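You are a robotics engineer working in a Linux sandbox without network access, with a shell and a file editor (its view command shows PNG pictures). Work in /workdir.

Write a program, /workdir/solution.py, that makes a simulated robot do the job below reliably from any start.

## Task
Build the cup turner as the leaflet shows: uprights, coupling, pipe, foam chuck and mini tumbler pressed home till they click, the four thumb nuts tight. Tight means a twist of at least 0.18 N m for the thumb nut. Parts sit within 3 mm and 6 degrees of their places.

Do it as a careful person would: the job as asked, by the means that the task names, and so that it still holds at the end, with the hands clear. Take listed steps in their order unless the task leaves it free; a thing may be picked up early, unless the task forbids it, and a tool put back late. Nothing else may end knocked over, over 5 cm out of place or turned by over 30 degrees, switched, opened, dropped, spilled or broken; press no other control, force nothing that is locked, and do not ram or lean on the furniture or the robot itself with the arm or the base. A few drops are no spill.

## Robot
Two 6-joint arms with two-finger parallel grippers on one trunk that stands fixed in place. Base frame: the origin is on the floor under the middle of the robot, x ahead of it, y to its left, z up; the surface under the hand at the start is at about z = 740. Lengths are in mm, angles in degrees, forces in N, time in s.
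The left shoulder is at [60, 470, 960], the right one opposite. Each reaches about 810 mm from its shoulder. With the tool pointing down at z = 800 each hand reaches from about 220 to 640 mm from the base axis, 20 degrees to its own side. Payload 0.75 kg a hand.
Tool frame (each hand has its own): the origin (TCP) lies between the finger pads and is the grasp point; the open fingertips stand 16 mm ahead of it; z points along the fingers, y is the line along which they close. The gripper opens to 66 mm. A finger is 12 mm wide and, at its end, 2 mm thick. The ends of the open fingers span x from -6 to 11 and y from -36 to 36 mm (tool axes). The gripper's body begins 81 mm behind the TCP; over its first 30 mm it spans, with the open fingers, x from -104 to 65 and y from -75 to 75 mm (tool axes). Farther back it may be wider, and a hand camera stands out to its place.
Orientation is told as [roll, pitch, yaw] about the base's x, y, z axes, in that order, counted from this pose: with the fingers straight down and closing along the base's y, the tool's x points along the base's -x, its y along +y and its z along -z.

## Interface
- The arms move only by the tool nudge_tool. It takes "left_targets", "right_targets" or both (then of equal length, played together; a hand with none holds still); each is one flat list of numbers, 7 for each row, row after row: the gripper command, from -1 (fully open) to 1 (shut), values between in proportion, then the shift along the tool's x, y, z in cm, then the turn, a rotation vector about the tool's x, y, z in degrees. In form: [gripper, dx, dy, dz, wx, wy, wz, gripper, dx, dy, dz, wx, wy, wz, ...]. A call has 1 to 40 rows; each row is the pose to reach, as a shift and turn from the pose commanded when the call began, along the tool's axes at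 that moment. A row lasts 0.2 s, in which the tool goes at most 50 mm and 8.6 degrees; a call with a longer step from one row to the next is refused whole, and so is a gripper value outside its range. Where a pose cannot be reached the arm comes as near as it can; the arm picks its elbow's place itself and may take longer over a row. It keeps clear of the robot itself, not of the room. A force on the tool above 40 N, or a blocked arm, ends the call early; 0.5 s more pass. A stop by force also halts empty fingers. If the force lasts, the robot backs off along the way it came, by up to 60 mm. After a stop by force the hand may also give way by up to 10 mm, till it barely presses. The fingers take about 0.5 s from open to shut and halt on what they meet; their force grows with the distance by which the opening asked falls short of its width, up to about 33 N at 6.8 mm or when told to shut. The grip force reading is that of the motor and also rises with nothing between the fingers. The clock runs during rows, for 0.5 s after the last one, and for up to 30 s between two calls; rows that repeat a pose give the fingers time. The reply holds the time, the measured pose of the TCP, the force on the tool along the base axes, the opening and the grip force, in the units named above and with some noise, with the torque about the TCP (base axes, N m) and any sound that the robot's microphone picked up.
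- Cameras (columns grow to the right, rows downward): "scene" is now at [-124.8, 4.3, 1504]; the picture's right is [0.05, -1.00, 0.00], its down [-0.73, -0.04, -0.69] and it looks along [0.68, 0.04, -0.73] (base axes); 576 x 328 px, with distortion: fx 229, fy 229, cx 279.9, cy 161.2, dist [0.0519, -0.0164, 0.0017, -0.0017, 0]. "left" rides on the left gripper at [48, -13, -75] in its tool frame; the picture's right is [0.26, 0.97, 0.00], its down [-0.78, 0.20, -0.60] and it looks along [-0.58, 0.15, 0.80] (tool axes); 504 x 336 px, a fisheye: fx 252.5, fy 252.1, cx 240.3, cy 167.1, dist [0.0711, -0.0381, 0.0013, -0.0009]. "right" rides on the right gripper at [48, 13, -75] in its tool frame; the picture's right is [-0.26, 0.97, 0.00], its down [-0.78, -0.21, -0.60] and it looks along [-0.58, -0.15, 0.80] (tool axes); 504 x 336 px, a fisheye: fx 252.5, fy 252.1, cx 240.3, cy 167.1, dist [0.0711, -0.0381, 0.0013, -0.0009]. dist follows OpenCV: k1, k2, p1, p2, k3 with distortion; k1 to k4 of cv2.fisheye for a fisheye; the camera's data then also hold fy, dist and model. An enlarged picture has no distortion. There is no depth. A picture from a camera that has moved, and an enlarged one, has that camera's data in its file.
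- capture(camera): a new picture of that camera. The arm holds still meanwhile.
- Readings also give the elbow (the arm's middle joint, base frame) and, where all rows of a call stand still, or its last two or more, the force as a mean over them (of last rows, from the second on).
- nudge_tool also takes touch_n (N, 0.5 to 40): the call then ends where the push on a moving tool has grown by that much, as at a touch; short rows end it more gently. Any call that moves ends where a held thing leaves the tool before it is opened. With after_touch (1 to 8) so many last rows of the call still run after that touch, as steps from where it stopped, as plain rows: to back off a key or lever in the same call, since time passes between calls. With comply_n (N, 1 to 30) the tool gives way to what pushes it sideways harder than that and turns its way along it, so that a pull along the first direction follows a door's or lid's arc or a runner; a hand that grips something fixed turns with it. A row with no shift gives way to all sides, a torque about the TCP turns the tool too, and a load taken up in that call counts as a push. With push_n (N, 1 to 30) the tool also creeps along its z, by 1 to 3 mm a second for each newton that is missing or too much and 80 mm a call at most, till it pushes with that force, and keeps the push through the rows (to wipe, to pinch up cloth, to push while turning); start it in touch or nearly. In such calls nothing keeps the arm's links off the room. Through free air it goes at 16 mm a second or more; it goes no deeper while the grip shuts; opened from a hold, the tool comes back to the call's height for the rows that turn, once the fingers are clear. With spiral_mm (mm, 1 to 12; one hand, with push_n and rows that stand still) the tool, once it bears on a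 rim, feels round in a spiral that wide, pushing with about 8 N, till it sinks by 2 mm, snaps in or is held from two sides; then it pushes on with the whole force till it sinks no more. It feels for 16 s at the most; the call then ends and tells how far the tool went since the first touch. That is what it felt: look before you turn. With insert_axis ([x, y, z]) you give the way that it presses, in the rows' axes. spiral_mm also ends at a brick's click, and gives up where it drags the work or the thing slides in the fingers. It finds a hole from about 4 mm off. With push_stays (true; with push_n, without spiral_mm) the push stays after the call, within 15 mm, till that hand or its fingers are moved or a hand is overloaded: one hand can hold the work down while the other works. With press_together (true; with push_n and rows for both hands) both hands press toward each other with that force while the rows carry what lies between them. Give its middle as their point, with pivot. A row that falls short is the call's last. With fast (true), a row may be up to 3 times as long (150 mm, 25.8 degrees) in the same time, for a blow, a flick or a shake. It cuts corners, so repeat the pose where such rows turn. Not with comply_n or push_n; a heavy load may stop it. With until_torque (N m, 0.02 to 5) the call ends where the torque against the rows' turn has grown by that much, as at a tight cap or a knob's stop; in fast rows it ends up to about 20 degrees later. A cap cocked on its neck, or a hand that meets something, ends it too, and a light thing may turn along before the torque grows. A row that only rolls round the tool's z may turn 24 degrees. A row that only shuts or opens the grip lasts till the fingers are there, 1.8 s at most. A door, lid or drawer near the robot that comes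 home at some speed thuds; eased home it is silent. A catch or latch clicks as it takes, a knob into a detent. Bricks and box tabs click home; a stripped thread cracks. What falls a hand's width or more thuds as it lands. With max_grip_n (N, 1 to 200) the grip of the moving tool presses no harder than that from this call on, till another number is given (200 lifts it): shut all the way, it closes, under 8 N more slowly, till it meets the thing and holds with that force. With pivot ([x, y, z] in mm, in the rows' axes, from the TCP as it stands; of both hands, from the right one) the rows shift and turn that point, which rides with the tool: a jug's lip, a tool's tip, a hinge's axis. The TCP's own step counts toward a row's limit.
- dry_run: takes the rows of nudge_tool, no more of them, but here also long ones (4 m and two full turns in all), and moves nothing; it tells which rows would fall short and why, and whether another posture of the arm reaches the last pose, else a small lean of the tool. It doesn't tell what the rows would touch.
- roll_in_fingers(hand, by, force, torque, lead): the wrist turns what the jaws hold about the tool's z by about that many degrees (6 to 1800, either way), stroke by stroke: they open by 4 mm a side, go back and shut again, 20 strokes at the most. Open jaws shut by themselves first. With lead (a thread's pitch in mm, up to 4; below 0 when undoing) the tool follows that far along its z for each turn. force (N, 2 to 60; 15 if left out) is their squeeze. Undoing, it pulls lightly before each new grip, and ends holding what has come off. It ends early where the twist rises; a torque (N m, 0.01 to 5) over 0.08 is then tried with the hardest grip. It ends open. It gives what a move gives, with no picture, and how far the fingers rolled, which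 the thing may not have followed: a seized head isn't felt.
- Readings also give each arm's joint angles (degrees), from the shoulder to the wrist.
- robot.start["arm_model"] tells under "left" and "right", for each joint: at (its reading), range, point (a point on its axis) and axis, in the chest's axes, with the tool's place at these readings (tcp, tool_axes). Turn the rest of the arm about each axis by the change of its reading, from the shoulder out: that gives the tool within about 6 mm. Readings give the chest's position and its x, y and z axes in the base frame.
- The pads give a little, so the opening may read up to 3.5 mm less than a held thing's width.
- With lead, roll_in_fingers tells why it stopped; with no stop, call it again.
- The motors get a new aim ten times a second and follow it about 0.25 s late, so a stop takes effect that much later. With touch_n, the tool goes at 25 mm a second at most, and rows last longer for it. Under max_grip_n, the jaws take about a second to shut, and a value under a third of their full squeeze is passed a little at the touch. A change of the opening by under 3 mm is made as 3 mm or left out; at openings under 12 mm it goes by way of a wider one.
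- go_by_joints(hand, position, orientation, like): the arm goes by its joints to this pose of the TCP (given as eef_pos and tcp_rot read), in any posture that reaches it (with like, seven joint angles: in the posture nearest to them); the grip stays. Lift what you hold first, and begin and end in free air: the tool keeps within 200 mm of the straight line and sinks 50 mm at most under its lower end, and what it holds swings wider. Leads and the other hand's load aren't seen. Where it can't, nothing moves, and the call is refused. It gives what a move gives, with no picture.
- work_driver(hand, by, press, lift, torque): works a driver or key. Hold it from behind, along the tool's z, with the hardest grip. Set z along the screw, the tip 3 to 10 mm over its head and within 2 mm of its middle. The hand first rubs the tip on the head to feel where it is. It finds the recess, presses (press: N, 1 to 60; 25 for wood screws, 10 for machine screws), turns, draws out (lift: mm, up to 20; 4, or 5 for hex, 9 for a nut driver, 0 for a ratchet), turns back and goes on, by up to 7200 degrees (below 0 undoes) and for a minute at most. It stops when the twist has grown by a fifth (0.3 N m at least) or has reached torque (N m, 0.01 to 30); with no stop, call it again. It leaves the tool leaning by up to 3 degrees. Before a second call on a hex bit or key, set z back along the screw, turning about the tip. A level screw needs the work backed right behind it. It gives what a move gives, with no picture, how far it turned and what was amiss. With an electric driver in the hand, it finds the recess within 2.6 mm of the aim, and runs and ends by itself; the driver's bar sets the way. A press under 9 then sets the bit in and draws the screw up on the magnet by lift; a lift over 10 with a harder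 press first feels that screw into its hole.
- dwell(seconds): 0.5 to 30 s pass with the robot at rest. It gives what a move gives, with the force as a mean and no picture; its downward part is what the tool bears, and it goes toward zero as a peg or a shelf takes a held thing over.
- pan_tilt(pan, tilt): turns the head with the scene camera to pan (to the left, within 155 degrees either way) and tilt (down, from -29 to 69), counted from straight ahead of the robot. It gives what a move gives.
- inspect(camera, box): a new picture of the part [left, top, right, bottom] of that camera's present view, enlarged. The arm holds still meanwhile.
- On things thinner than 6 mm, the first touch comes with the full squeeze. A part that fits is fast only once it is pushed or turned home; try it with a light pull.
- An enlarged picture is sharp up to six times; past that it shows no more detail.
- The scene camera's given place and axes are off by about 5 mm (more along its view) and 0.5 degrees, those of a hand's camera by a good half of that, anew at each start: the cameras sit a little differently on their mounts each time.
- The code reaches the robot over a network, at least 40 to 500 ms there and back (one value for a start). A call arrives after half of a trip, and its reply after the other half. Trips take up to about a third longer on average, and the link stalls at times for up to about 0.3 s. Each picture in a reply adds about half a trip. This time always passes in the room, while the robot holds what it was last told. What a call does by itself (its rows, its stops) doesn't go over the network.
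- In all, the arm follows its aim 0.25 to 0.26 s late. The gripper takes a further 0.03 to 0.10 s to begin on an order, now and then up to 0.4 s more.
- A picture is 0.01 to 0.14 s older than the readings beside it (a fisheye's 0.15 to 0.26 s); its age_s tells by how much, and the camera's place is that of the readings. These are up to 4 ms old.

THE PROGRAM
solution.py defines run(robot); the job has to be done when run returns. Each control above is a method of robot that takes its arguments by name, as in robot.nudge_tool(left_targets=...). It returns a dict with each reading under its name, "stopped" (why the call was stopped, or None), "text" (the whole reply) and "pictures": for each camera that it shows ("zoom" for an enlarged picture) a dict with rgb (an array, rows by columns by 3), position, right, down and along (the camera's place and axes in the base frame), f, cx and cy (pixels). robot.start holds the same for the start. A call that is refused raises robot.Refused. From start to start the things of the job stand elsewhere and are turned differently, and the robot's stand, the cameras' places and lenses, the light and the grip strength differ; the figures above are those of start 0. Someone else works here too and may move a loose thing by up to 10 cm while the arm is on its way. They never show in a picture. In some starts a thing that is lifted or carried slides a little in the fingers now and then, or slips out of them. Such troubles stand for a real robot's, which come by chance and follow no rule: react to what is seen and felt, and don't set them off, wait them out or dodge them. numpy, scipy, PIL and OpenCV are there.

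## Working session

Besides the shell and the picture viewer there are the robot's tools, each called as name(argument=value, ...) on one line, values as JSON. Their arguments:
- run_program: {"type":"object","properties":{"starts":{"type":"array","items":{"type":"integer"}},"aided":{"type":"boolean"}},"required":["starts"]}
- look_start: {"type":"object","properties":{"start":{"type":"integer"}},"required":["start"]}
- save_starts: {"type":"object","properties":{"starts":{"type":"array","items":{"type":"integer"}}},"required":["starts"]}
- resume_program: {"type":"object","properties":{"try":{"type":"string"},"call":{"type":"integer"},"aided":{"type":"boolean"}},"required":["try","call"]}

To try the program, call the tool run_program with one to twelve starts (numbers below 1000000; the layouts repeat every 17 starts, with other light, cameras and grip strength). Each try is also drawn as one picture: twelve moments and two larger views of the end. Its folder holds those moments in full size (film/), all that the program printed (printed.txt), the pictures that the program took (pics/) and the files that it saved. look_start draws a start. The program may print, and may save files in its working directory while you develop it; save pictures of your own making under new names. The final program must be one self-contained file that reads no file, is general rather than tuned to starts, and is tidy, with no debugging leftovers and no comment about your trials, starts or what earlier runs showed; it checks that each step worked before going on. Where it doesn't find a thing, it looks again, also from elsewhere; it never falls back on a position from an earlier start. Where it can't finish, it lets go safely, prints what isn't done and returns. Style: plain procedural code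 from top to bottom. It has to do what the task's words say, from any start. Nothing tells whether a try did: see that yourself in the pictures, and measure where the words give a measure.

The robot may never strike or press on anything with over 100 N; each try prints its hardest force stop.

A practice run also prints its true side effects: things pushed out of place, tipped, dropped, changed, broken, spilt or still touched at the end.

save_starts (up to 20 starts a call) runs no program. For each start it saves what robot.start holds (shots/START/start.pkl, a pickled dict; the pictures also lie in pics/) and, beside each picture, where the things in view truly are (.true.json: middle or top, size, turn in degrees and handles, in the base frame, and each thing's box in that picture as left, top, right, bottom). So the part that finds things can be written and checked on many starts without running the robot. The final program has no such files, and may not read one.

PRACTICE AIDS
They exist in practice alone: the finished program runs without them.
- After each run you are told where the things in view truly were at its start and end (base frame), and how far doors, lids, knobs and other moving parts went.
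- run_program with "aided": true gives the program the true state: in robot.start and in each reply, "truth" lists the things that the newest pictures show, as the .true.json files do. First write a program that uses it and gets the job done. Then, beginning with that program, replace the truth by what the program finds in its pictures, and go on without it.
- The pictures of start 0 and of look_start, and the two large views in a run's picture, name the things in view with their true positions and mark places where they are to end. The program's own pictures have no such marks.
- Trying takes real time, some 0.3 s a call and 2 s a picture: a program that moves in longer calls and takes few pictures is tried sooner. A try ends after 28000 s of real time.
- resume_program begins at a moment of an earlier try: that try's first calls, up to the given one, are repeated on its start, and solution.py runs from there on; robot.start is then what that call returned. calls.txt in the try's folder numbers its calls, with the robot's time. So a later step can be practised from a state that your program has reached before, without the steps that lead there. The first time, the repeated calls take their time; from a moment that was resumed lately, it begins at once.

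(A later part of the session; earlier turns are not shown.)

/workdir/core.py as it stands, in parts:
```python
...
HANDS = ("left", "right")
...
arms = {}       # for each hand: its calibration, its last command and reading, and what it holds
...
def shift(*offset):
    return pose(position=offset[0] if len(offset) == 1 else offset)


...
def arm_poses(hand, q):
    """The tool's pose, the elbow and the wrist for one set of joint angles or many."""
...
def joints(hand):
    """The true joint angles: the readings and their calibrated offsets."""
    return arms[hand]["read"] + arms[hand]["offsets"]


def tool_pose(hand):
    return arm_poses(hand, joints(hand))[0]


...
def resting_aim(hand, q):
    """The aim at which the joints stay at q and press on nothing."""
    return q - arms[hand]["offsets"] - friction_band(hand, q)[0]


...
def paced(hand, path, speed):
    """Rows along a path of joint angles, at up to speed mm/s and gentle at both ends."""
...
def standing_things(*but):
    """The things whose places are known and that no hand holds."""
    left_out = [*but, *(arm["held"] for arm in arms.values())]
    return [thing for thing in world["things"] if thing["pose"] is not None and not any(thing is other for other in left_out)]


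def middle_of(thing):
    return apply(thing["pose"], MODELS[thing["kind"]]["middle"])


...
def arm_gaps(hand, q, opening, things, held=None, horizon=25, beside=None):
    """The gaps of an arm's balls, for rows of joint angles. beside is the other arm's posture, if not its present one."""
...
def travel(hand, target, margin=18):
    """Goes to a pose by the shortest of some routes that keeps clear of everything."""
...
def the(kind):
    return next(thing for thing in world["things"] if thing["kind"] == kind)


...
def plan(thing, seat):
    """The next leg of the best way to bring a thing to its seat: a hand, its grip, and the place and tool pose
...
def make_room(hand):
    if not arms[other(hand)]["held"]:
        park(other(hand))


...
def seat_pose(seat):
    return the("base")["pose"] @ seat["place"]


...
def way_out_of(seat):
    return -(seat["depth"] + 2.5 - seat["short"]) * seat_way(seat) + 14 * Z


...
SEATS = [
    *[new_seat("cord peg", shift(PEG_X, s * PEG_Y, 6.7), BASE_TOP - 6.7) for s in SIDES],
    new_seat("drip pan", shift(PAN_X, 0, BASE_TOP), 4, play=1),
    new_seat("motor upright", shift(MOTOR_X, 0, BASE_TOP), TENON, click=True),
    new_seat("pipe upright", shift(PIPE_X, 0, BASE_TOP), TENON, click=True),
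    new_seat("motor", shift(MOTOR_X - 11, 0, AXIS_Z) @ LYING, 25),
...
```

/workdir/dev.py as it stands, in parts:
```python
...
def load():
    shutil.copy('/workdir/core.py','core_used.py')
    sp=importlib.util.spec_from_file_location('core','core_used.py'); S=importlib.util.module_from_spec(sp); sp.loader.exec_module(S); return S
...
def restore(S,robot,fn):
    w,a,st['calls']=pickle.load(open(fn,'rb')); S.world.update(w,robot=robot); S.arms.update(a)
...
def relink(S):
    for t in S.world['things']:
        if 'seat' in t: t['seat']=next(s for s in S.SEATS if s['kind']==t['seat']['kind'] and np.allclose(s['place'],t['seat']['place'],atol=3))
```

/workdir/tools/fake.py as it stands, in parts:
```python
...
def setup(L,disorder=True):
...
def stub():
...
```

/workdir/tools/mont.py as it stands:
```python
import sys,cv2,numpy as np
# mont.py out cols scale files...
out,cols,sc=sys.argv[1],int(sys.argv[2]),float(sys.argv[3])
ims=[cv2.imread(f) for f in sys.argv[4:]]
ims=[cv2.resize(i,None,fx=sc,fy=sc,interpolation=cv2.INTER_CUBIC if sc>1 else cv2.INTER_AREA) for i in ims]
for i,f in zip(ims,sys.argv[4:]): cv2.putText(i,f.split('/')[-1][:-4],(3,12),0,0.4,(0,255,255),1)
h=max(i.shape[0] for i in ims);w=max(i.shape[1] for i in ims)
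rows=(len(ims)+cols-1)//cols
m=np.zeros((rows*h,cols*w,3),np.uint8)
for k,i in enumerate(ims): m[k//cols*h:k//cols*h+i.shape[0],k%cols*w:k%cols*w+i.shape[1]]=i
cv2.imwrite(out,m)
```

View /tmp/m.jpg

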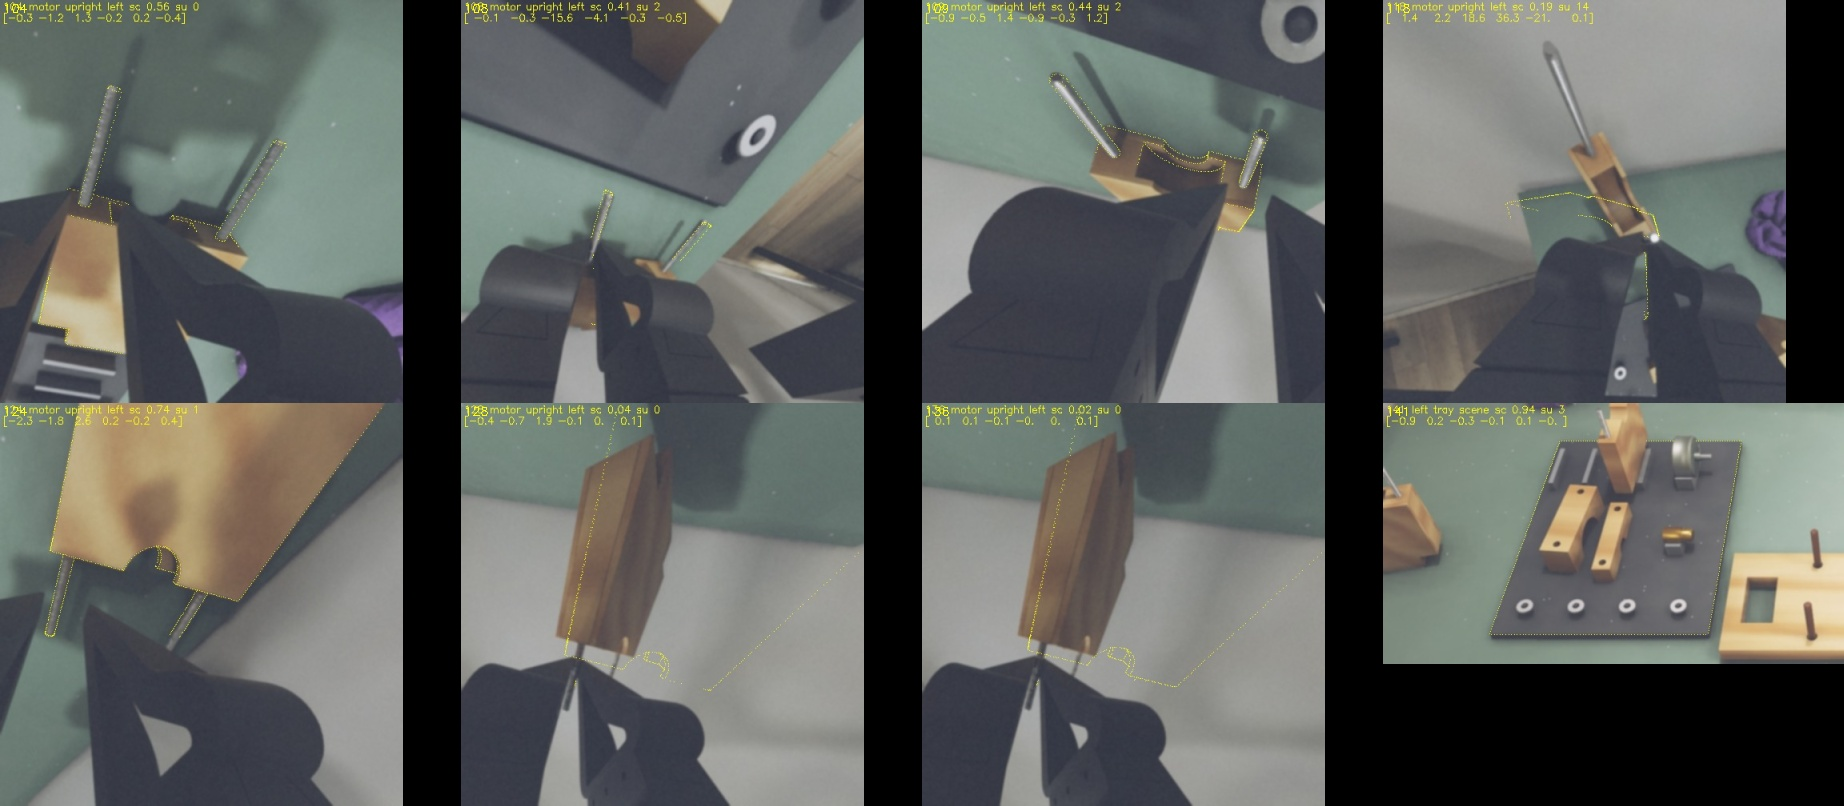

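```bash
cd /workdir; sed -n '/SEAT 12/,/^\[778/p' runs/035_start24/log.txt | grep -v "tray" | cut -c1-170 | head -75
```

```text
[711 1552s] === SEAT 12 pipe
[711 1552s] station [422.6  13.5 739.4] base [422.6  13.5 739.4] -91
[711 1552s] PLAN pipe right w 26.6 firm here tcp [ 653.5 -276.   781.3] z [0.23, 0.5, -0.84] x [0.12, -0.87, -0.48] 0.6s
[714 1562s]   #325 pipe right sc 0.88 su 0 [-0.7  0.8  0.  -0.2 -0.   0.1] 0.3s
[715 1565s]   settle 1 [-0.7  0.4 -1.7 -0.   0.3 -0. ]
[718 1570s]   settle 2 [-0.3 -0.5 -0.4 -0.1 -0.1  0.1]
[719 1571s]   shut tcp [ 652.5 -275.8  780.9] F [0.1 0.  0.1] M [-0.01, -0.07, -0.07] w 25.2 g 32.9
[720 1574s] PLAN pipe right w 26.6 firm seat tcp [424.1  86.7 850.3] z [0.01, 0.5, -0.87] x [-0.02, -0.87, -0.5] 0.8s
[725 1588s]   hold_down tcp [430.  149.5 889.4] F [ 3.3 -2.3 17.1] M [-0.2, 0.3, -0.16] w 0.0 g 0.1
[726 1588s]   #326 base+ right sc 0.48 su 1 [-0.   1.  -0.1  0.2  0.   0.1] 0.7s
[727 1588s]   #327 base+ scene sc 0.52 su 1 [-0.9 -0.5  0.1  0.   0.1 -0.4] 0.6s
[727 1588s]   #329 pipe right+scene sc 0.56 su 1 [-0.1  0.7  2.3 -1.4  0.1 -0.4] 0.9s
[727 1588s]   #331 pipe right+scene sc 0.56 su 0 [-0.1  0.7  2.3 -1.4  0.1 -0.4] 1.1s
[732 1600s]   settle 5 [-0.4  1.1  0.  -0.4 -0.2 -0.1]
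[733 1600s]   #332 base+ right sc 0.54 su 1 [-0.5 -0.2  0.2  0.2  0.3 -0.3] 0.7s
[734 1600s]   #333 base+ scene sc 0.53 su 0 [-0.  -0.5  0.1  0.  -0.1  0. ] 0.6s
[734 1600s]   #335 pipe right+scene sc 0.65 su 4 [ 0.5 -0.  -0.1  0.3  0.1  0.7] 0.8s
[735 1604s]   push n2 f0 miss [ 0.1 -1.5 -1.4 -0.4  0.1  0.3] tcp [423.9  77.1 849.1] F [-6.4 -8.6  0.1] help [430.  149.7 889.2] [ 1.  -0.7 18.9]
[736 1606s]   push n2 f0 miss [ 0.5 -0.9 -1.4 -0.5  0.2  0.1] tcp [424.3  81.2 849.2] F [-7.9 -8.5 -0.2] help [430.  149.7 889.2] [ 1.6 -0.4 19.1]
[737 1607s]   push n2 f0 miss [ 0.5 -1.1 -1.6 -0.4 -0.   0.1] tcp [424.3  85.1 849. ] F [-7.2 -8.2 -0.7] help [430.  149.7 889.2] [ 1.2 -0.6 18.5]
[738 1609s]   push n2 f0 miss [ 0.4 -2.5 -0.7 -0.6  0.1  0.1] tcp [424.4  87.6 849.9] F [ -8.4 -12.7   1.1] help [430.  149.8 889.2] [ 1.6 -0.3 18.9]
[739 1610s]   >> nudge_tool None ['heard: snap']
[739 1610s]   push n2 f0 miss [ 0.4 -2.8 -0.3 -0.5  0.5  0.1] tcp [424.5  89.8 850.3] F [ -6.7 -13.2   7.6] help [430.  150.4 889.1] [ 1.7 -0.8 17.6]
[740 1612s]   work_in left -1.6 tcp [424.5  89.3 850.1] F [-0.7 -0.7  3.7] M [0.14, -0.06, 0.0] w 24.8 g 32.7
[743 1617s] SAVED 13 real 1962 cpu 266 {'real_nudge_tool': 1399, 'n_nudge_tool': 563, 'real_pan_tilt': 2, 'n_pan_tilt': 1, 'real_capture': 1, 'n_capture': 1, 'real_inspec
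[743 1617s] === SEAT 13 pipe clamp
[743 1617s] station [421.5  14.9 739.4] base [421.5  14.9 739.4] -91
[743 1617s] PLAN pipe clamp left w 20 firm here tcp [515.8 313.4 778.7] z [0.26, -0.0, -0.97] x [-0.97, 0.01, -0.26] 0.2s
[745 1624s]   >> nudge_tool stopped in row 8 (left hand): the force on the tool passed its limit at 54 N (the readings are from after the stop); the commanded pose is now
[745 1624s] PRINT Setback: the move was stopped: stopped in row 8 (left hand): the force on the tool passed its limit at 54 N (the readings are from after the stop); the 
[748 1630s] station [421.5  14.9 739.4] base [421.5  14.9 739.4] -91
[748 1630s] PLAN pipe clamp left w 20 firm here tcp [515.8 313.4 778.7] z [0.26, -0.0, -0.97] x [-0.97, 0.01, -0.26] 0.2s
[750 1634s]   #336 pipe clamp left sc 0.75 su 2 [-0.8 -1.2  1.1 -0.5 -0.9  0.3] 0.3s
[752 1638s]   settle 2 [ 0.2 -0.8 -0.2 -0.3 -0.2 -0.3]
[754 1642s]   settle 1 [ 0.1  0.5 -0.8  0.2  0.3  0. ]
[755 1643s]   shut tcp [515.  312.2 779.3] F [ 0.9 -0.1  0.5] M [0.09, -0.04, 0.0] w 18.9 g 33.1
[756 1646s] PLAN pipe clamp left w 20 firm seat tcp [421.4  22.9 871.5] z [0.25, -0.01, -0.97] x [-0.97, 0.02, -0.25] 0.3s
[758 1650s]   #337 base+ left sc 0.16 su 1 [ 0.   1.7 -0.1 -0.3  0.1 -0.1] 0.7s
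[758 1650s]   #338 base+ left sc 0.19 su 2 [-9.4  2.9 -0.6  0.1  0.1 -1.3] 0.8s
[758 1650s] PRINT Setback: the base is not where it was.
[767 1658s]   #341 search base scene sc 0.23 su 1 ov 0.17 [413.2  34.5 817.2] up [-0.0, 0.0, 1.0] 2.9s
[768 1658s]   #342 search base scene sc 0.05 su 0 ov 0.02 [ 873.8 -481.5  818.3] up [-0.0, -0.0, 1.0] 2.5s
[769 1658s]   #343 search base scene sc 0.08 su 0 ov 0.00 [844.   46.7 817.9] up [-0.0, 0.0, 1.0] 2.0s
[772 1674s]   #344 search base right sc 0.20 su 1 ov 0.24 [416.1  27.2 819.3] up [0.0, -0.0, 1.0] 2.8s
[776 1687s]   #345 search base right sc 0.10 su 0 ov 0.19 [ 314.7 -643.3  818. ] up [-0.0, -0.0, 1.0] 2.8s
[777 1687s]   #346 search base right sc 0.04 su 0 ov 0.01 [ 831.3 -530.2  817.6] up [0.0, -0.0, 1.0] 2.5s
[778 1698s] PRINT Setback: the base was not found.
```

```bash
cd /workdir; for s in 24 38; do sed -n '/SEAT 18/,/SEAT 19/p' runs/035_start$s/log.txt | grep -v "tray" | cut -c1-170 | head -24; echo; done
```

```text
[1054 2335s] === SEAT 18 foam chuck
[1054 2335s] station [ 442.5 -191.7  739.4] base [ 442.5 -191.7  739.4] -91
[1054 2335s] PLAN foam chuck right w 44 firm here tcp [ 585.6 -380.1  783.6] z [0.0, -0.0, -1.0] x [0.1, -1.0, 0.0] 0.8s
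[1056 2345s]   #439 foam chuck right sc 0.75 su 5 [-1.5 -0.8  2.1  0.  -0.1  1.8] 0.1s
[1057 2348s]   settle 1 [-1.  -0.6  0.4  0.   0.2 -0. ]
[1060 2352s]   settle 2 [-0.  -0.1 -0.4  0.2 -0.   0. ]
[1061 2354s]   >> nudge_tool stopped in row 2 (right hand): the held thing left the tool; the commanded pose is now the measured one ['stopped in row 2 (right hand): the 
[1061 2354s] PRINT Setback: the move was stopped: stopped in row 2 (right hand): the held thing left the tool; the commanded pose is now the measured one.
[1065 2363s] station [ 442.5 -191.7  739.4] base [ 442.5 -191.7  739.4] -91
[1065 2363s] PLAN foam chuck right w 44 firm here tcp [ 583.9 -380.9  785.6] z [0.0, -0.0, -1.0] x [0.13, -0.99, 0.0] 0.8s
[1066 2368s]   >> nudge_tool None ['heard: thud']
[1067 2368s]   #440 foam chuck right sc 0.13 su 0 [ 0.9  1.3  0.2 -0.1 -0.   0. ] 0.2s
[1067 2368s]   #441 search foam chuck right sc 0.06 su -12 ov -0.00 [ 585.3 -382.6  776.8] up [-1.0, 0.0, 0.01] 0.9s
[1067 2368s] PRINT Setback: the foam chuck is not where it was.
[1076 2377s]   #444 search foam chuck scene sc 0.10 su 0 ov 0.00 [476.  464.7 761.6] up [1.0, 0.0, 0.01] 0.7s
[1077 2377s]   #445 search foam chuck scene sc 0.10 su 1 ov 0.00 [629.  411.  783.9] up [0.99, 0.01, 0.11] 0.7s
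[1078 2377s]   #446 search foam chuck scene sc 0.09 su 1 ov 0.00 [543.7 434.9 766. ] up [1.0, -0.0, -0.07] 0.5s
[1079 2377s]   #447 search foam chuck scene sc 0.10 su 1 ov 0.00 [359.  409.  761.3] up [1.0, 0.02, 0.04] 0.6s
[1080 2377s]   #448 search foam chuck scene sc 0.11 su 0 ov 0.00 [709.2 380.7 766. ] up [1.0, 0.01, -0.01] 0.5s
[1081 2377s]   #449 search foam chuck scene sc 0.10 su 1 ov 0.00 [704.1 204.8 768.4] up [0.99, -0.0, -0.11] 0.7s
[1084 2392s]   #450 search foam chuck right sc 0.28 su 0 ov 0.00 [ 525.  -338.1  782.8] up [1.0, 0.01, -0.0] 1.1s
[1085 2392s]   #451 search foam chuck right sc 0.02 su 0 ov 0.00 [ 773.8 -215.5  761.3] up [1.0, -0.01, 0.01] 0.2s
[1086 2392s]   #452 search foam chuck right sc 0.21 su 0 ov 0.00 [534.1 -86.1 761.4] up [1.0, -0.0, 0.01] 0.9s
[1087 2392s]   #453 search foam chuck right sc 0.13 su 0 ov 0.00 [ 843.5 -372.4  761.7] up [1.0, 0.01, 0.04] 0.6s

[1676 3101s] === SEAT 18 foam chuck
[1676 3101s] station [347.4  26.3 739.5] base [347.4  26.3 739.5] -92
[1676 3101s] PLAN foam chuck right w 44 firm here tcp [ 556.5 -300.1  783.8] z [0.0, 0.0, -1.0] x [-0.17, -0.99, -0.0] 0.6s
[1678 3107s]   #484 foam chuck right sc 0.71 su 6 [-2.5  1.8  2.6 -0.2 -0.  -0.1] 0.2s
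[1680 3111s]   settle 2 [ 0.6 -1.1 -0.1  0.  -0.  -0. ]
[1682 3114s]   settle 1 [-0.7 -0.3  0.4 -0.3  0.2 -0.1]
[1683 3115s]   >> nudge_tool stopped in row 2 (right hand): the held thing left the tool; the commanded pose is now the measured one ['stopped in row 2 (right hand): the 
[1683 3115s] PRINT Setback: the move was stopped: stopped in row 2 (right hand): the held thing left the tool; the commanded pose is now the measured one.
[1684 3116s]   >> nudge_tool stopped in row 2 (right hand): the held thing left the tool; the commanded pose is now the measured one ['stopped in row 2 (right hand): the 
[1687 3123s] station [347.4  26.3 739.5] base [347.4  26.3 739.5] -92
[1687 3123s] PLAN foam chuck right w 44 firm here tcp [ 554.  -298.3  786.4] z [0.0, -0.0, -1.0] x [-0.17, -0.99, -0.0] 0.5s
[1688 3127s]   >> nudge_tool None ['heard: thud']
[1689 3127s]   #485 foam chuck right sc 0.11 su 0 [ 0.3  0.1  0.1  0.1 -0.  -0.2] 0.2s
[1689 3127s]   #486 search foam chuck right sc 0.05 su -12 ov -0.00 [ 553.8 -301.1  777.4] up [-1.0, 0.0, -0.0] 0.5s
[1689 3127s] PRINT Setback: the foam chuck is not where it was.
[1698 3134s]   #489 search foam chuck scene sc 0.10 su 0 ov 0.00 [310.6 502.6 761.4] up [1.0, -0.01, -0.04] 0.6s
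[1699 3134s]   #490 search foam chuck scene sc 0.10 su 1 ov 0.00 [697.  494.7 761.6] up [1.0, 0.0, -0.08] 0.6s
[1700 3134s]   #491 search foam chuck scene sc 0.09 su 0 ov 0.00 [607.9 449.4 761.7] up [1.0, 0.01, 0.03] 0.8s
[1701 3134s]   #492 search foam chuck scene sc 0.03 su 1 ov 0.00 [523.  581.7 762.4] up [0.99, -0.0, -0.1] 0.6s
[1702 3134s]   #493 search foam chuck scene sc 0.09 su 0 ov 0.00 [454.7 453.3 761.4] up [1.0, -0.0, -0.03] 0.5s
[1703 3134s]   #494 search foam chuck scene sc 0.08 su 0 ov 0.00 [470.8 453.3 761.7] up [1.0, -0.01, 0.0] 0.5s
[1706 3148s]   #495 search foam chuck right sc 0.25 su 2 ov 0.00 [ 754.1 -143.8  761.2] up [1.0, -0.0, 0.04] 0.2s
[1707 3148s]   #496 search foam chuck right sc 0.23 su 0 ov 0.00 [ 824.8 -401.1  761.6] up [1.0, 0.0, 0.04] 0.6s
[1708 3148s]   #497 search foam chuck right sc 0.17 su 0 ov 0.00 [ 336.  -178.9  761.4] up [1.0, -0.01, -0.01] 0.7s
```

```bash
cd /workdir; cat tools/fake.py | head -70; cat /tmp/d1.py | head -30; python3 tools/mont.py /tmp/m.jpg 4 0.8 runs/035_start24/ov/{333,337,341,344}.jpg
```

```text
"""kinematic dry run of the whole job on all layouts: fake.py layouts..."""
import sys,os; sys.path.insert(0,'/workdir')
import dev, core as S, numpy as np, time, traceback
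from scipy.spatial.transform import Rotation
OFF={0:(-12,10),1:(0,0),2:(-11,2),3:(0,-50),4:(46,-86),5:(100,50),6:(0,-44),7:(100,-100),8:(50,0),9:(0,-50),10:(0,0),11:(100,50),12:(50,-50),13:(150,50),14:(50,-150),15:(0,0),16:(50,-90)}
BASE={0:(481,73,-114),1:(459,58,15),2:(455,74,14),3:(449,-3,-13),4:(539,2,104),5:(532,120,-91),6:(462,27,-154),7:(527,-2,63),8:(483,56,-151),9:(481,89,-15),10:(468,58,163),11:(578,138,147),12:(502,38,-119),13:(591,186,148),14:(562,-108,-90),15:(449,60,146),16:(451,-10,-110)}
class R:
    class Refused(Exception): pass
    def __init__(s):
        s.cmd={h:S.pose(S.DOWN,[220,.85*S.SHOULDERS[h][1],1100]) for h in S.HANDS}; s.w=dict.fromkeys(S.HANDS,66.); s.t=0; s.width=dict.fromkeys(S.HANDS,0); s.n=0; s.pics=0
    def reply(s):
        r=dict(text='',stopped=None,t=s.t)
        for h in S.HANDS:
            q=S.joints_for(h,s.cmd[h]); T=S.arm_poses(h,q+S.friction_band(h,q)[0])[0]
            r.update({h+'_eef_pos':T[:3,3],h+'_tcp_rot':Rotation.from_matrix(T[:3,:3]@S.DOWN).as_euler('xyz',degrees=True),h+'_gripper_width':s.w[h],h+'_grip_force':30,h+'_force':[0,0,0],h+'_wrist_torque':np.zeros(3)})
        return r
    def nudge_tool(s,**k):
        for h in S.HANDS:
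            if h+'_targets' in k:
                a=np.reshape(k[h+'_targets'],(-1,7)); n=len(a); s.cmd[h]=s.cmd[h]@S.from_vector(np.r_[a[-1,1:4]*10,a[-1,4:]]); s.w[h]=33*(1-a[-1,0])
                if a[-1,0]==1: s.w[h]=s.width[h]
        s.t+=.2*n+1; s.n+=1; return s.reply()
def setup(L,disorder=True):
    dx,dy=OFF[L]; r=R(); S.world.clear(); S.world.update(robot=r,table=740.,front=250.+dx,wall=409+dy+340.,things=[],clicks=0,pops=0)
    for h in S.HANDS: S.arms[h]=dict(offsets=np.zeros(6),friction=np.zeros(6)+.03,grip=-1.,held=None,mount=S.pose(np.array([[.26*(1 if h=='left' else -1),.97,0],[-.78,.2*(1 if h=='left' else -1),-.6],[-.58,.15*(1 if h=='left' else -1),.8]]).T,[48,-13 if h=='left' else 13,-75]))
    S.take_readings(r.reply())
    for h in S.HANDS: S.forget_aim(h)
    S.new_thing('base',S.on_table(*BASE[L])); S.new_thing('leaflet',S.on_table(665+dx,170+dy,0))
    for k,y in (('left tray',409),('right tray',-258)):
        T=S.on_table(443+dx,y+dy,-90); S.new_thing(k,T)
        for kind,p in S.TRAYS[k]: S.new_thing(kind,T@p)
    def lay(th,x,y,up,a):
        m=S.MODELS[th['kind']]; th['pose']=None; th['pose']=S.let_down(th['kind'],S.shift(x,y,800)@S.turn(S.Z,a)@S.aligning(np.array(up,float),S.Z)@S.shift(-m['middle']),-S.Z)
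    nuts=[t for t in S.world['things'] if t['kind']=='thumb nut']
    if disorder:
        if L in (0,3,9,10,12,16): lay(nuts[0],306+dx,-135+dy,(0,.81,.59),40*L)
        if L in (13,15): lay(nuts[1],300+dx,-215+dy,(0,0,-1),40*L)
        if L in (7,8): lay(S.the('motor upright'),*{7:(641,524,(1,0,0),-130),8:(578,612,(1,0,0),88)}[L])
        if L in (10,14): lay(S.the('motor upright'),*{10:(594,492,(0,0,1),55),14:(644,353,(0,0,1),11)}[L])
        if L==14: lay(S.the('pipe clamp'),318,304,(1,0,0),0)
    return r
def stub():
    def snap(c,p): S.world['robot'].t+=1; S.world['robot'].pics+=1; return dict(camera=np.eye(4),name=c)
    S.search=lambda v,th,*a:dict(pose=th['pose'],score=.8,doubt=S.doubt_of(.3,.3),surprise=0)
    S.snap=snap; S.aimed_at=lambda v,*a:v
    S.fit_near=lambda v,m,T,d:dict(pose=T,score=.8,doubt=S.doubt_of(.3,.3),surprise=0)
    tk=S.take
    def take(h,th,g,*a): S.world['robot'].width[h]=g['width']; tk(h,th,g,*a); th['kind']=='base' and legs.append('%s%s'%(h[0],g['tool'][:2,3].round().astype(int).tolist()))
    S.take=take
    wi=S.work_in
    def work_in(h,seat,*a): r=wi(h,dict(seat,click=False),*a); S.world['clicks']+=seat['click']; return r
    S.work_in=work_in
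    S.push_aim=lambda h,p,f:S.resting_aim(h,S.joints(h))
    S.friction_band=lambda h,q:(0*q,0*q)
    if hasattr(S,'screw_on'): S.screw_on=lambda h:setattr(S.world['robot'],'t',S.world['robot'].t+70)
    pl=S.plan
    def plan(th,seat):
        r=pl(th,seat); h,g,p,T=r; legs.append(h[0].upper()+('>' if S.arms[h]['held'] is th else '<')+('seat' if p is seat else 'air' if 'divide' in p else 'stop' if 'cost' in p else '')+'%.0f'%S.angle_between(T[:3,2],-S.Z)); return r
    S.plan=plan
    sa=S.set_aside
    def set_aside(p): sa(p); legs.append('ASIDE %s %s'%(p['kind'],S.middle_of(p).round()))
    S.set_aside=set_aside
legs=[]
if __name__=='__main__':
    stub()
    for L in map(int,sys.argv[1:]):
        r=setup(L); t0=time.process_time(); out=[]
        try:
            for seat in S.SEATS: seat['shunned']=[]
            for k,seat in enumerate(S.SEATS[:int(os.environ.get('N',20))]):
import sys; sys.path[:0]=['/workdir','/workdir/tools']
import fake, core as S, numpy as np
from core import *
fake.stub()
def upto(L,k,bx,by):
    r=fake.setup(L); the('base')['pose']=on_table(bx,by,-90)
    for seat in SEATS[:k]:
        th=spare(seat); th.update(seat=seat,slack=False); attach(th,seat_pose(seat)); S.world['clicks']+=seat['click']
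    return SEATS[k]
if __name__=='__main__':
  for L,k,bx,by in ((8,9,362,46),(8,16,362,46),(5,9,412,82)):
    seat=upto(L,k,bx,by); th=[t for t in world['things'] if t['kind']=='thumb nut' and 'seat' not in t][1]
    G=GRIPS['thumb nut']; firm=np.array([g['firm'] for g in G])
    print(L,k,'here R',grip_costs('right',th,G,{'pose':th['pose'],'way out':25*Z})[0])
    for sp in free_spots(th)[:10]:
        pl={'pose':shift(sp),'way out':25*Z}
        cl,cr=grip_costs('left',th,G,pl)[0],grip_costs('right',th,G,pl)[0]
        print(sp,[round(norm((sp-SHOULDERS[h])[:2])) for h in HANDS],'Lfirm',cl[firm].min().round(1),'L',cl.min().round(1),'Rfirm',cr[firm].min().round(1),'R',cr.min().round(1))
```

View /tmp/m.jpg

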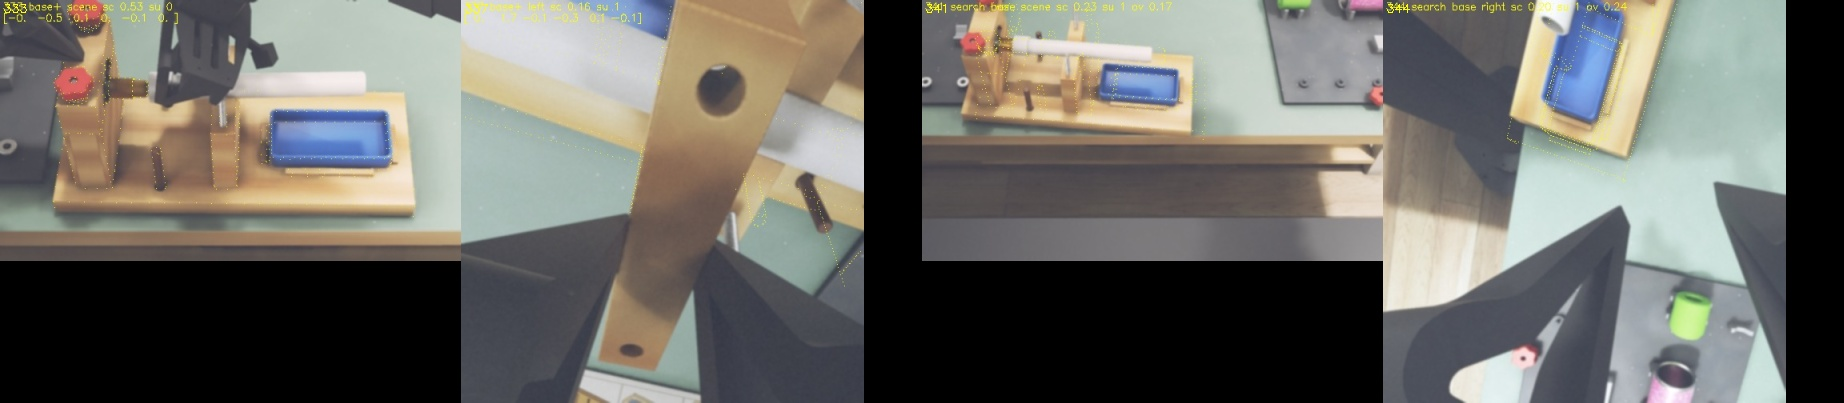

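```bash
cd /workdir; cat > /tmp/d2.py <<'E'
import sys; sys.path[:0]=['/workdir','/workdir/tools']
import fake,dev, core as S, numpy as np
from core import *
fake.stub(); r=fake.setup(7)
dev.restore(S,r,'/workdir/runs/035_start24/state_13.pkl'); dev.relink(S)
for h in HANDS: r.cmd[h]=arm_poses(h,arms[h]['aim'])[0]; r.w[h]=arms[h]['opening']; print(h,tool_pose(h)[:3,3],tool_pose(h)[:3,2].round(2),tool_pose(h)[:3,1].round(2),joints(h),arms[h]['opening'])
fo=S.follow
def follow(h,path,speed,free=True):
    rows=paced(h,path,speed)
    for o in (arms[h]['opening'],34):
        g=arm_gaps(h,rows,o,standing_things(),arms[h]['held'],60); print(h,o,g.min(1).round(),g.argmin(1))
    print(arm_poses(h,rows)[0][:,:3,3].round()); fo(h,path,speed,free)
S.follow=follow
th=the('pipe clamp'); seat=SEATS[13]
h,g,p,T=plan(th,{"pose": seat_pose(seat), "way out": way_out_of(seat)})
make_room(h); arms[h]['grip']=1-34/33; travel(h,T@shift(0,0,-45))
for t in standing_things(): print(t['kind'],middle_of(t).round())
E
python3 /tmp/d2.py
```

```text
left [426.5 151.3 907.2] [-0.  -0.7 -0.7] [-0.   0.7 -0.7] [-25.9  20.6 103.9 -56.8  49.4  10.3] 1.9
right [426.4  65.3 890.5] [ 0.   0.5 -0.9] [-1.  0.  0.] [ 50.3  52.   44.   20.   62.6 -44.2] 37.0
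right 37.0 [25. 41. 60. 60. 60. 60. 60. 60. 60. 60. 60. 60. 60. 60. 60.] [23  5  0  0  0  0  0  0  0  0  0  0  0  0  0]
right 34 [25. 42. 60. 60. 60. 60. 60. 60. 60. 60. 60. 60. 60. 60. 60.] [29  5  0  0  0  0  0  0  0  0  0  0  0  0  0]
[[ 430.   51.  906.]
 [ 433.   20.  937.]
 [ 434.  -13.  966.]
 [ 431.  -47.  993.]
 [ 424.  -83. 1017.]
 [ 415. -119. 1039.]
 [ 401. -156. 1058.]
 [ 385. -193. 1074.]
 [ 365. -229. 1087.]
 [ 342. -265. 1097.]
 [ 317. -299. 1104.]
 [ 290. -331. 1107.]
 [ 263. -361. 1106.]
 [ 234. -387. 1103.]
 [ 220. -399. 1100.]]
left 1.9 [41. 27. 30. 55. 60. 59. 39. 34.] [ 0  3  5 40  0  2  2  2]
left 34 [31. 25. 20. 41. 60. 50. 38. 35.] [ 0  3  5 34  0  2  2  5]
[[432. 150. 945.]
 [439. 172. 918.]
 [448. 196. 894.]
 [458. 222. 873.]
 [469. 248. 854.]
 [482. 275. 839.]
 [497. 301. 827.]
 [504. 313. 822.]]
base [422.  15. 753.]
leaflet [960.   3. 867.]
left tray [547. 305. 753.]
right tray [ 539. -357.  753.]
motor upright [425. 140. 820.]
pipe upright [422.  23. 813.]
motor [425. 130. 842.]
coupling [424. 106. 841.]
motor clamp [425. 139. 860.]
pipe clamp [516. 313. 759.]
washer [465. 139. 879.]
washer [385. 140. 879.]
washer [423. 279. 760.]
washer [423. 225. 760.]
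drip pan [419. -71. 770.]
foam chuck [ 579. -285.  775.]
tumbler [ 576. -404.  779.]
pipe [422.   9. 841.]
cord peg [471.  79. 781.]
cord peg [375.  82. 782.]
thumb nut [467. 139. 888.]
thumb nut [387. 141. 889.]
thumb nut [ 390. -378.  754.]
thumb nut [ 387. -481.  746.]
```

```bash
cd /workdir; sed -i "s/r.cmd\[h\]=arm_poses(h,arms\[h\]\['aim'\])\[0\];/print('aim-read',(arms[h]['aim']-arms[h]['read']).round(2),arms[h]['trust']); arms[h]['aim']=arms[h]['read'].copy(); r.cmd[h]=arm_poses(h,arms[h]['aim'])[0];/; /^for t in standing/d" /tmp/d2.py; python3 /tmp/d2.py | tail -32 | grep -v "^ \[ [234].*  -" ; sed -n 738,750p runs/035_start24/calls.txt; grep "^\[745" runs/035_start24/log.txt | head -1
```

```text
aim-read [ 0.  -2.  -0.7 -0.2  0.1 -0.4] 1
left [426.5 151.3 907.2] [-0.  -0.7 -0.7] [-0.   0.7 -0.7] [-25.9  20.6 103.9 -56.8  49.4  10.3] 1.9
aim-read [ 0.2 -1.6 -0.5 -0.1 -0.1  0.1] 1
right [426.4  65.3 890.5] [ 0.   0.5 -0.9] [-1.  0.  0.] [ 50.3  52.   44.   20.   62.6 -44.2] 37.0
right 37.0 [25. 41. 60. 60. 60. 60. 60. 60. 60. 60. 60. 60. 60. 60. 60.] [23  5  0  0  0  0  0  0  0  0  0  0  0  0  0]
right 34 [25. 42. 60. 60. 60. 60. 60. 60. 60. 60. 60. 60. 60. 60. 60.] [29  5  0  0  0  0  0  0  0  0  0  0  0  0  0]
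[[ 430.   51.  906.]
 [ 433.   20.  937.]
 [ 415. -119. 1039.]
 [ 401. -156. 1058.]
 [ 385. -193. 1074.]
 [ 365. -229. 1087.]
 [ 342. -265. 1097.]
 [ 317. -299. 1104.]
 [ 290. -331. 1107.]
 [ 263. -361. 1106.]
 [ 234. -387. 1103.]
 [ 220. -399. 1100.]]
left 1.9 [28. 32. 26. 40. 60. 60. 57. 39. 34.] [2 0 5 5 0 0 2 2 2]
left 34 [22. 30. 25. 26. 47. 60. 49. 38. 35.] [14  2  3  5 40  0  2  2  5]
[[427. 151. 928.]
 [431. 162. 934.]
 [439. 183. 910.]
 [448. 206. 888.]
 [459. 229. 869.]
 [470. 254. 853.]
 [483. 279. 839.]
 [497. 302. 827.]
 [504. 313. 822.]]
738 1608.7 s nudge_tool
739 1610.3 s nudge_tool
740 1611.5 s nudge_tool
741 1613.1 s nudge_tool
742 1615.1 s nudge_tool
743 1617.0 s nudge_tool
744 1621.7 s nudge_tool
745 1624.2 s nudge_tool
746 1625.4 s nudge_tool
747 1626.7 s nudge_tool
748 1630.0 s nudge_tool
749 1633.9 s nudge_tool
750 1634.4 s inspect
[745 1624s]   >> nudge_tool stopped in row 8 (left hand): the force on the tool passed its limit at 54 N (the readings are from after the stop); the commanded pose is now the measured one ['stopped in row 8 (left hand): the force on the tool passed its limit at 54 N (the readings are from after the stop); the commanded pose is now the measured one']
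```

```bash
cd /workdir; cat > /tmp/d3.py <<'E'
import sys; sys.path[:0]=['/workdir','/workdir/tools']
import fake,dev, core as S, numpy as np
from core import *
for s in (19,24,38):
  for k in (12,13):
    dev.restore(S,None,f'/workdir/runs/035_start{s}/state_{k}.pkl')
    h='right' if k==12 else 'left'
    print(s,k,h,tool_pose(h)[:3,3],tool_pose(h)[:3,2].round(2),(arms[h]['aim']-resting_aim(h,joints(h))).round(2).tolist(),arms[h]['friction'].round(2).tolist(),arms[h]['force'],arms[h]['opening'])
E
python3 /tmp/d3.py; grep hold_down runs/035_start*/log.txt | cut -c1-120; ls runs/035_start24/film; grep -B1 -A22 "SEAT 11" runs/035_start24/log.txt | cut -c1-170
```

```text
19 12 right [ 255.4 -100.7  806.2] [-0.  0. -1.] [0.06, -0.09, -0.08, -0.07, 0.23, 0.19] [0.16, 0.5, 0.3, 0.16, 0.25, 0.27] [ 1.7  1.1 -0.5] 1.6
19 13 left [381.2 198.1 808.9] [-0.3 -0.4 -0.9] [0.02, 0.08, -0.09, -0.02, 0.02, -0.08] [0.22, 0.39, 0.55, 0.21, 0.39, 0.19] [ 1.8 -1.9 -1. ] 1.2
24 12 right [ 370.4 -139.8  809.2] [-0.  0. -1.] [0.02, -0.07, 0.38, -0.29, -0.3, -0.09] [0.2, 0.49, 0.39, 0.29, 0.27, 0.26] [ 2.9  2.8 -0.4] 1.9
24 13 left [426.5 151.3 907.2] [-0.  -0.7 -0.7] [0.04, -0.76, -0.39, -0.21, 0.13, -0.38] [0.17, 0.41, 0.56, 0.17, 0.31, 0.29] [ 1.3 -2.6 -8.3] 1.9
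38 12 right [ 291.4 -118.1  806.6] [-0.  0. -1.] [-0.06, -0.09, -0.2, -0.1, 0.21, -0.07] [0.07, 0.47, 0.47, 0.05, 0.32, 0.14] [-1.9 -3.2 -1. ] 1.8
38 13 left [425.7 181.7 809.2] [-0.3 -0.4 -0.9] [0.0, -0.1, 0.41, -0.15, -0.06, -0.05] [0.2, 0.48, 0.43, 0.21, 0.25, 0.3] [-1.5  1.5 -1. ] 1.5
runs/035_start19/log.txt:[529 1107s]   hold_down tcp [ 255.2 -102.   777.4] F [-0.8 -3.9 19.6] M [0.01, -0.11, 0.04] w 1
runs/035_start19/log.txt:[562 1174s]   hold_down tcp [381.8 198.4 777.7] F [ 2.2 -0.2 23.4] M [-0.08, 0.27, -0.03] w 0.1
runs/035_start19/log.txt:[995 2178s]   hold_down tcp [323.8 180.1 895.7] F [0.1 0.7 5. ] M [-0.07, 0.02, -0.02] w 1.9 g 
runs/035_start24/log.txt:[690 1516s]   hold_down tcp [ 370.8 -139.8  776.8] F [-0.3  0.3 16.9] M [0.12, -0.14, 0.03] w 2
runs/035_start24/log.txt:[725 1588s]   hold_down tcp [430.  149.5 889.4] F [ 3.3 -2.3 17.1] M [-0.2, 0.3, -0.16] w 0.0 g
runs/035_start24/log.txt:[1167 2651s]   hold_down tcp [431.6 -16.5 893.7] F [ 3.8 -2.  19.2] M [-0.32, -0.02, 0.02] w 0.
runs/035_start24/log.txt:[1196 2706s]   hold_down tcp [427.7 -17.6 893.7] F [ 4.  -4.3 20.2] M [-0.3, -0.02, 0.01] w 0.4
runs/035_start24/log.txt:[1252 2803s]   hold_down tcp [428.6 -17.8 893.6] F [-0.9  3.  16.7] M [-0.34, -0.09, 0.07] w 0.
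runs/035_start38/log.txt:[827 1584s]   hold_down tcp [ 294.1 -116.9  778.3] F [ 3.4  2.1 21.6] M [0.19, 0.08, 0.04] w 1.
runs/035_start38/log.txt:[859 1645s]   hold_down tcp [421.1 184.8 777. ] F [ 2.7  1.  24.6] M [0.02, 0.23, -0.14] w 0.3 
runs/035_start38/log.txt:[1867 3435s]   hold_down tcp [353.8 151.8 894.1] F [ 4.4 -2.8 23.6] M [0.06, 0.14, 0.02] w 1.8 
runs/035_start38/log.txt:[1895 3483s]   hold_down tcp [353.3 151.9 893.9] F [ 3.5 -1.9 26.1] M [0.08, 0.25, -0.03] w 1.8
runs/035_start38/log.txt:[1947 3563s]   hold_down tcp [352.2 151.9 893.9] F [ 1.5 -0.3 26.2] M [0.09, 0.16, -0.03] w 1.5
00_0s.png
01_74s.png
02_138s.png
03_298s.png
04_593s.png
05_814s.png
06_1126s.png
07_1386s.png
08_1897s.png
09_2589s.png
10_2870s.png
11_3234s.png
[668 1467s] SAVED 11 real 1723 cpu 247 {'real_nudge_tool': 1200, 'n_nudge_tool': 499, 'real_pan_tilt': 2, 'n_pan_tilt': 1, 'real_capture': 1, 'n_capture': 1, 'real_inspec
[668 1467s] === SEAT 11 coupling
[668 1467s] station [428.   16.  739.4] base [410.7  22.  739.4] -99
[670 1472s]   #312 base+ left sc 0.49 su 1 [-1.2  0.2 -0.1 -0.  -0.4  0.1] 0.5s
[671 1475s]   settle 1 [-0.4  0.7 -1.7  0.3  0.2  0. ]
[672 1476s]   settle 0 [ 0.4 -0.3  0.3  0.2 -0.1 -0.1]
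[673 1478s]   shut tcp [431.9 144.9 885.3] F [ 3.4 -2.5  4. ] M [0.33, 0.24, -0.03] w 30.7 g 32.8
[679 1487s]   #313 base+ left sc 0.49 su 1 [-0.6  0.1 -0.2 -0.1 -0.3 -0.7] 0.6s
[679 1487s] station [423.   12.2 739.4] base [423.   12.2 739.4] -91
[679 1487s] PLAN coupling left w 15.0 firm here tcp [515.6 227.8 782. ] z [-0.0, -0.0, -1.0] x [-0.01, -1.0, 0.0] 0.6s
[681 1494s]   #314 coupling left sc 0.48 su 1 [-1.9 -0.3  0.3 -1.1 -0.1  0.3] 0.2s
[682 1496s]   settle 1 [-0.2 -1.4 -0.9  0.1 -0.  -0. ]
[683 1498s]   settle 0 [-0.1  0.4 -0.7 -0.1  0.  -0. ]
[684 1500s]   shut tcp [513.7 227.8 782. ] F [-2.1  1.3  0.1] M [-0.07, -0.13, -0.01] w 14.1 g 33.0
[685 1502s] PLAN coupling left w 15.0 firm seat tcp [424.5  93.9 852.2] z [-0.0, -0.0, -1.0] x [-0.02, -1.0, 0.0] 0.5s
[690 1516s]   hold_down tcp [ 370.8 -139.8  776.8] F [-0.3  0.3 16.9] M [0.12, -0.14, 0.03] w 2.2 g 0.6
[691 1516s]   #315 base+ left sc 0.49 su 1 [ 0.2  1.4 -0.6 -0.1 -0.   0.1] 0.4s
[691 1516s]   #316 coupling left sc 0.59 su 1 [-0.2  0.2  0.2 -1.7  0.  -0.1] 0.2s
[691 1516s]   #317 coupling left sc 0.59 su 0 [-0.2  0.1  0.2 -1.8  0.  -0.1] 0.3s
[695 1524s]   settle 4 [ 0.8  0.3  0.1 -0.  -0.5 -0.1]
[696 1524s]   #318 base+ left sc 0.42 su 0 [ 0.1  0.4 -0.1 -0.2  0.1  0.2] 0.9s
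[696 1524s]   #319 base+ left sc 0.44 su 0 [-1.6  0.1 -0.2  0.1  0.2 -0.7] 1.0s
[696 1524s]   #320 coupling left sc 0.51 su 0 [ 0.1  0.  -0.1 -0.1 -0.  -0.4] 0.4s
[696 1524s]   #321 coupling left sc 0.51 su 0 [ 0.1  0.  -0.1 -0.2 -0.  -0.4] 0.6s
```

```bash
cd /workdir; python3 - <<'E'
import pickle,cv2,numpy as np
ims=[pickle.load(open(f'/workdir/runs/035_start24/ov/{n}.pkl','rb'))['pic']['rgb'][...,::-1] for n in (333,332)]
a=cv2.resize(ims[0][:200,:260],None,fx=3,fy=3,interpolation=cv2.INTER_CUBIC); b=cv2.resize(ims[1],(600,600))
cv2.imwrite('/tmp/m.jpg',np.hstack([a,b]))
E
```

```text
(no output)
```

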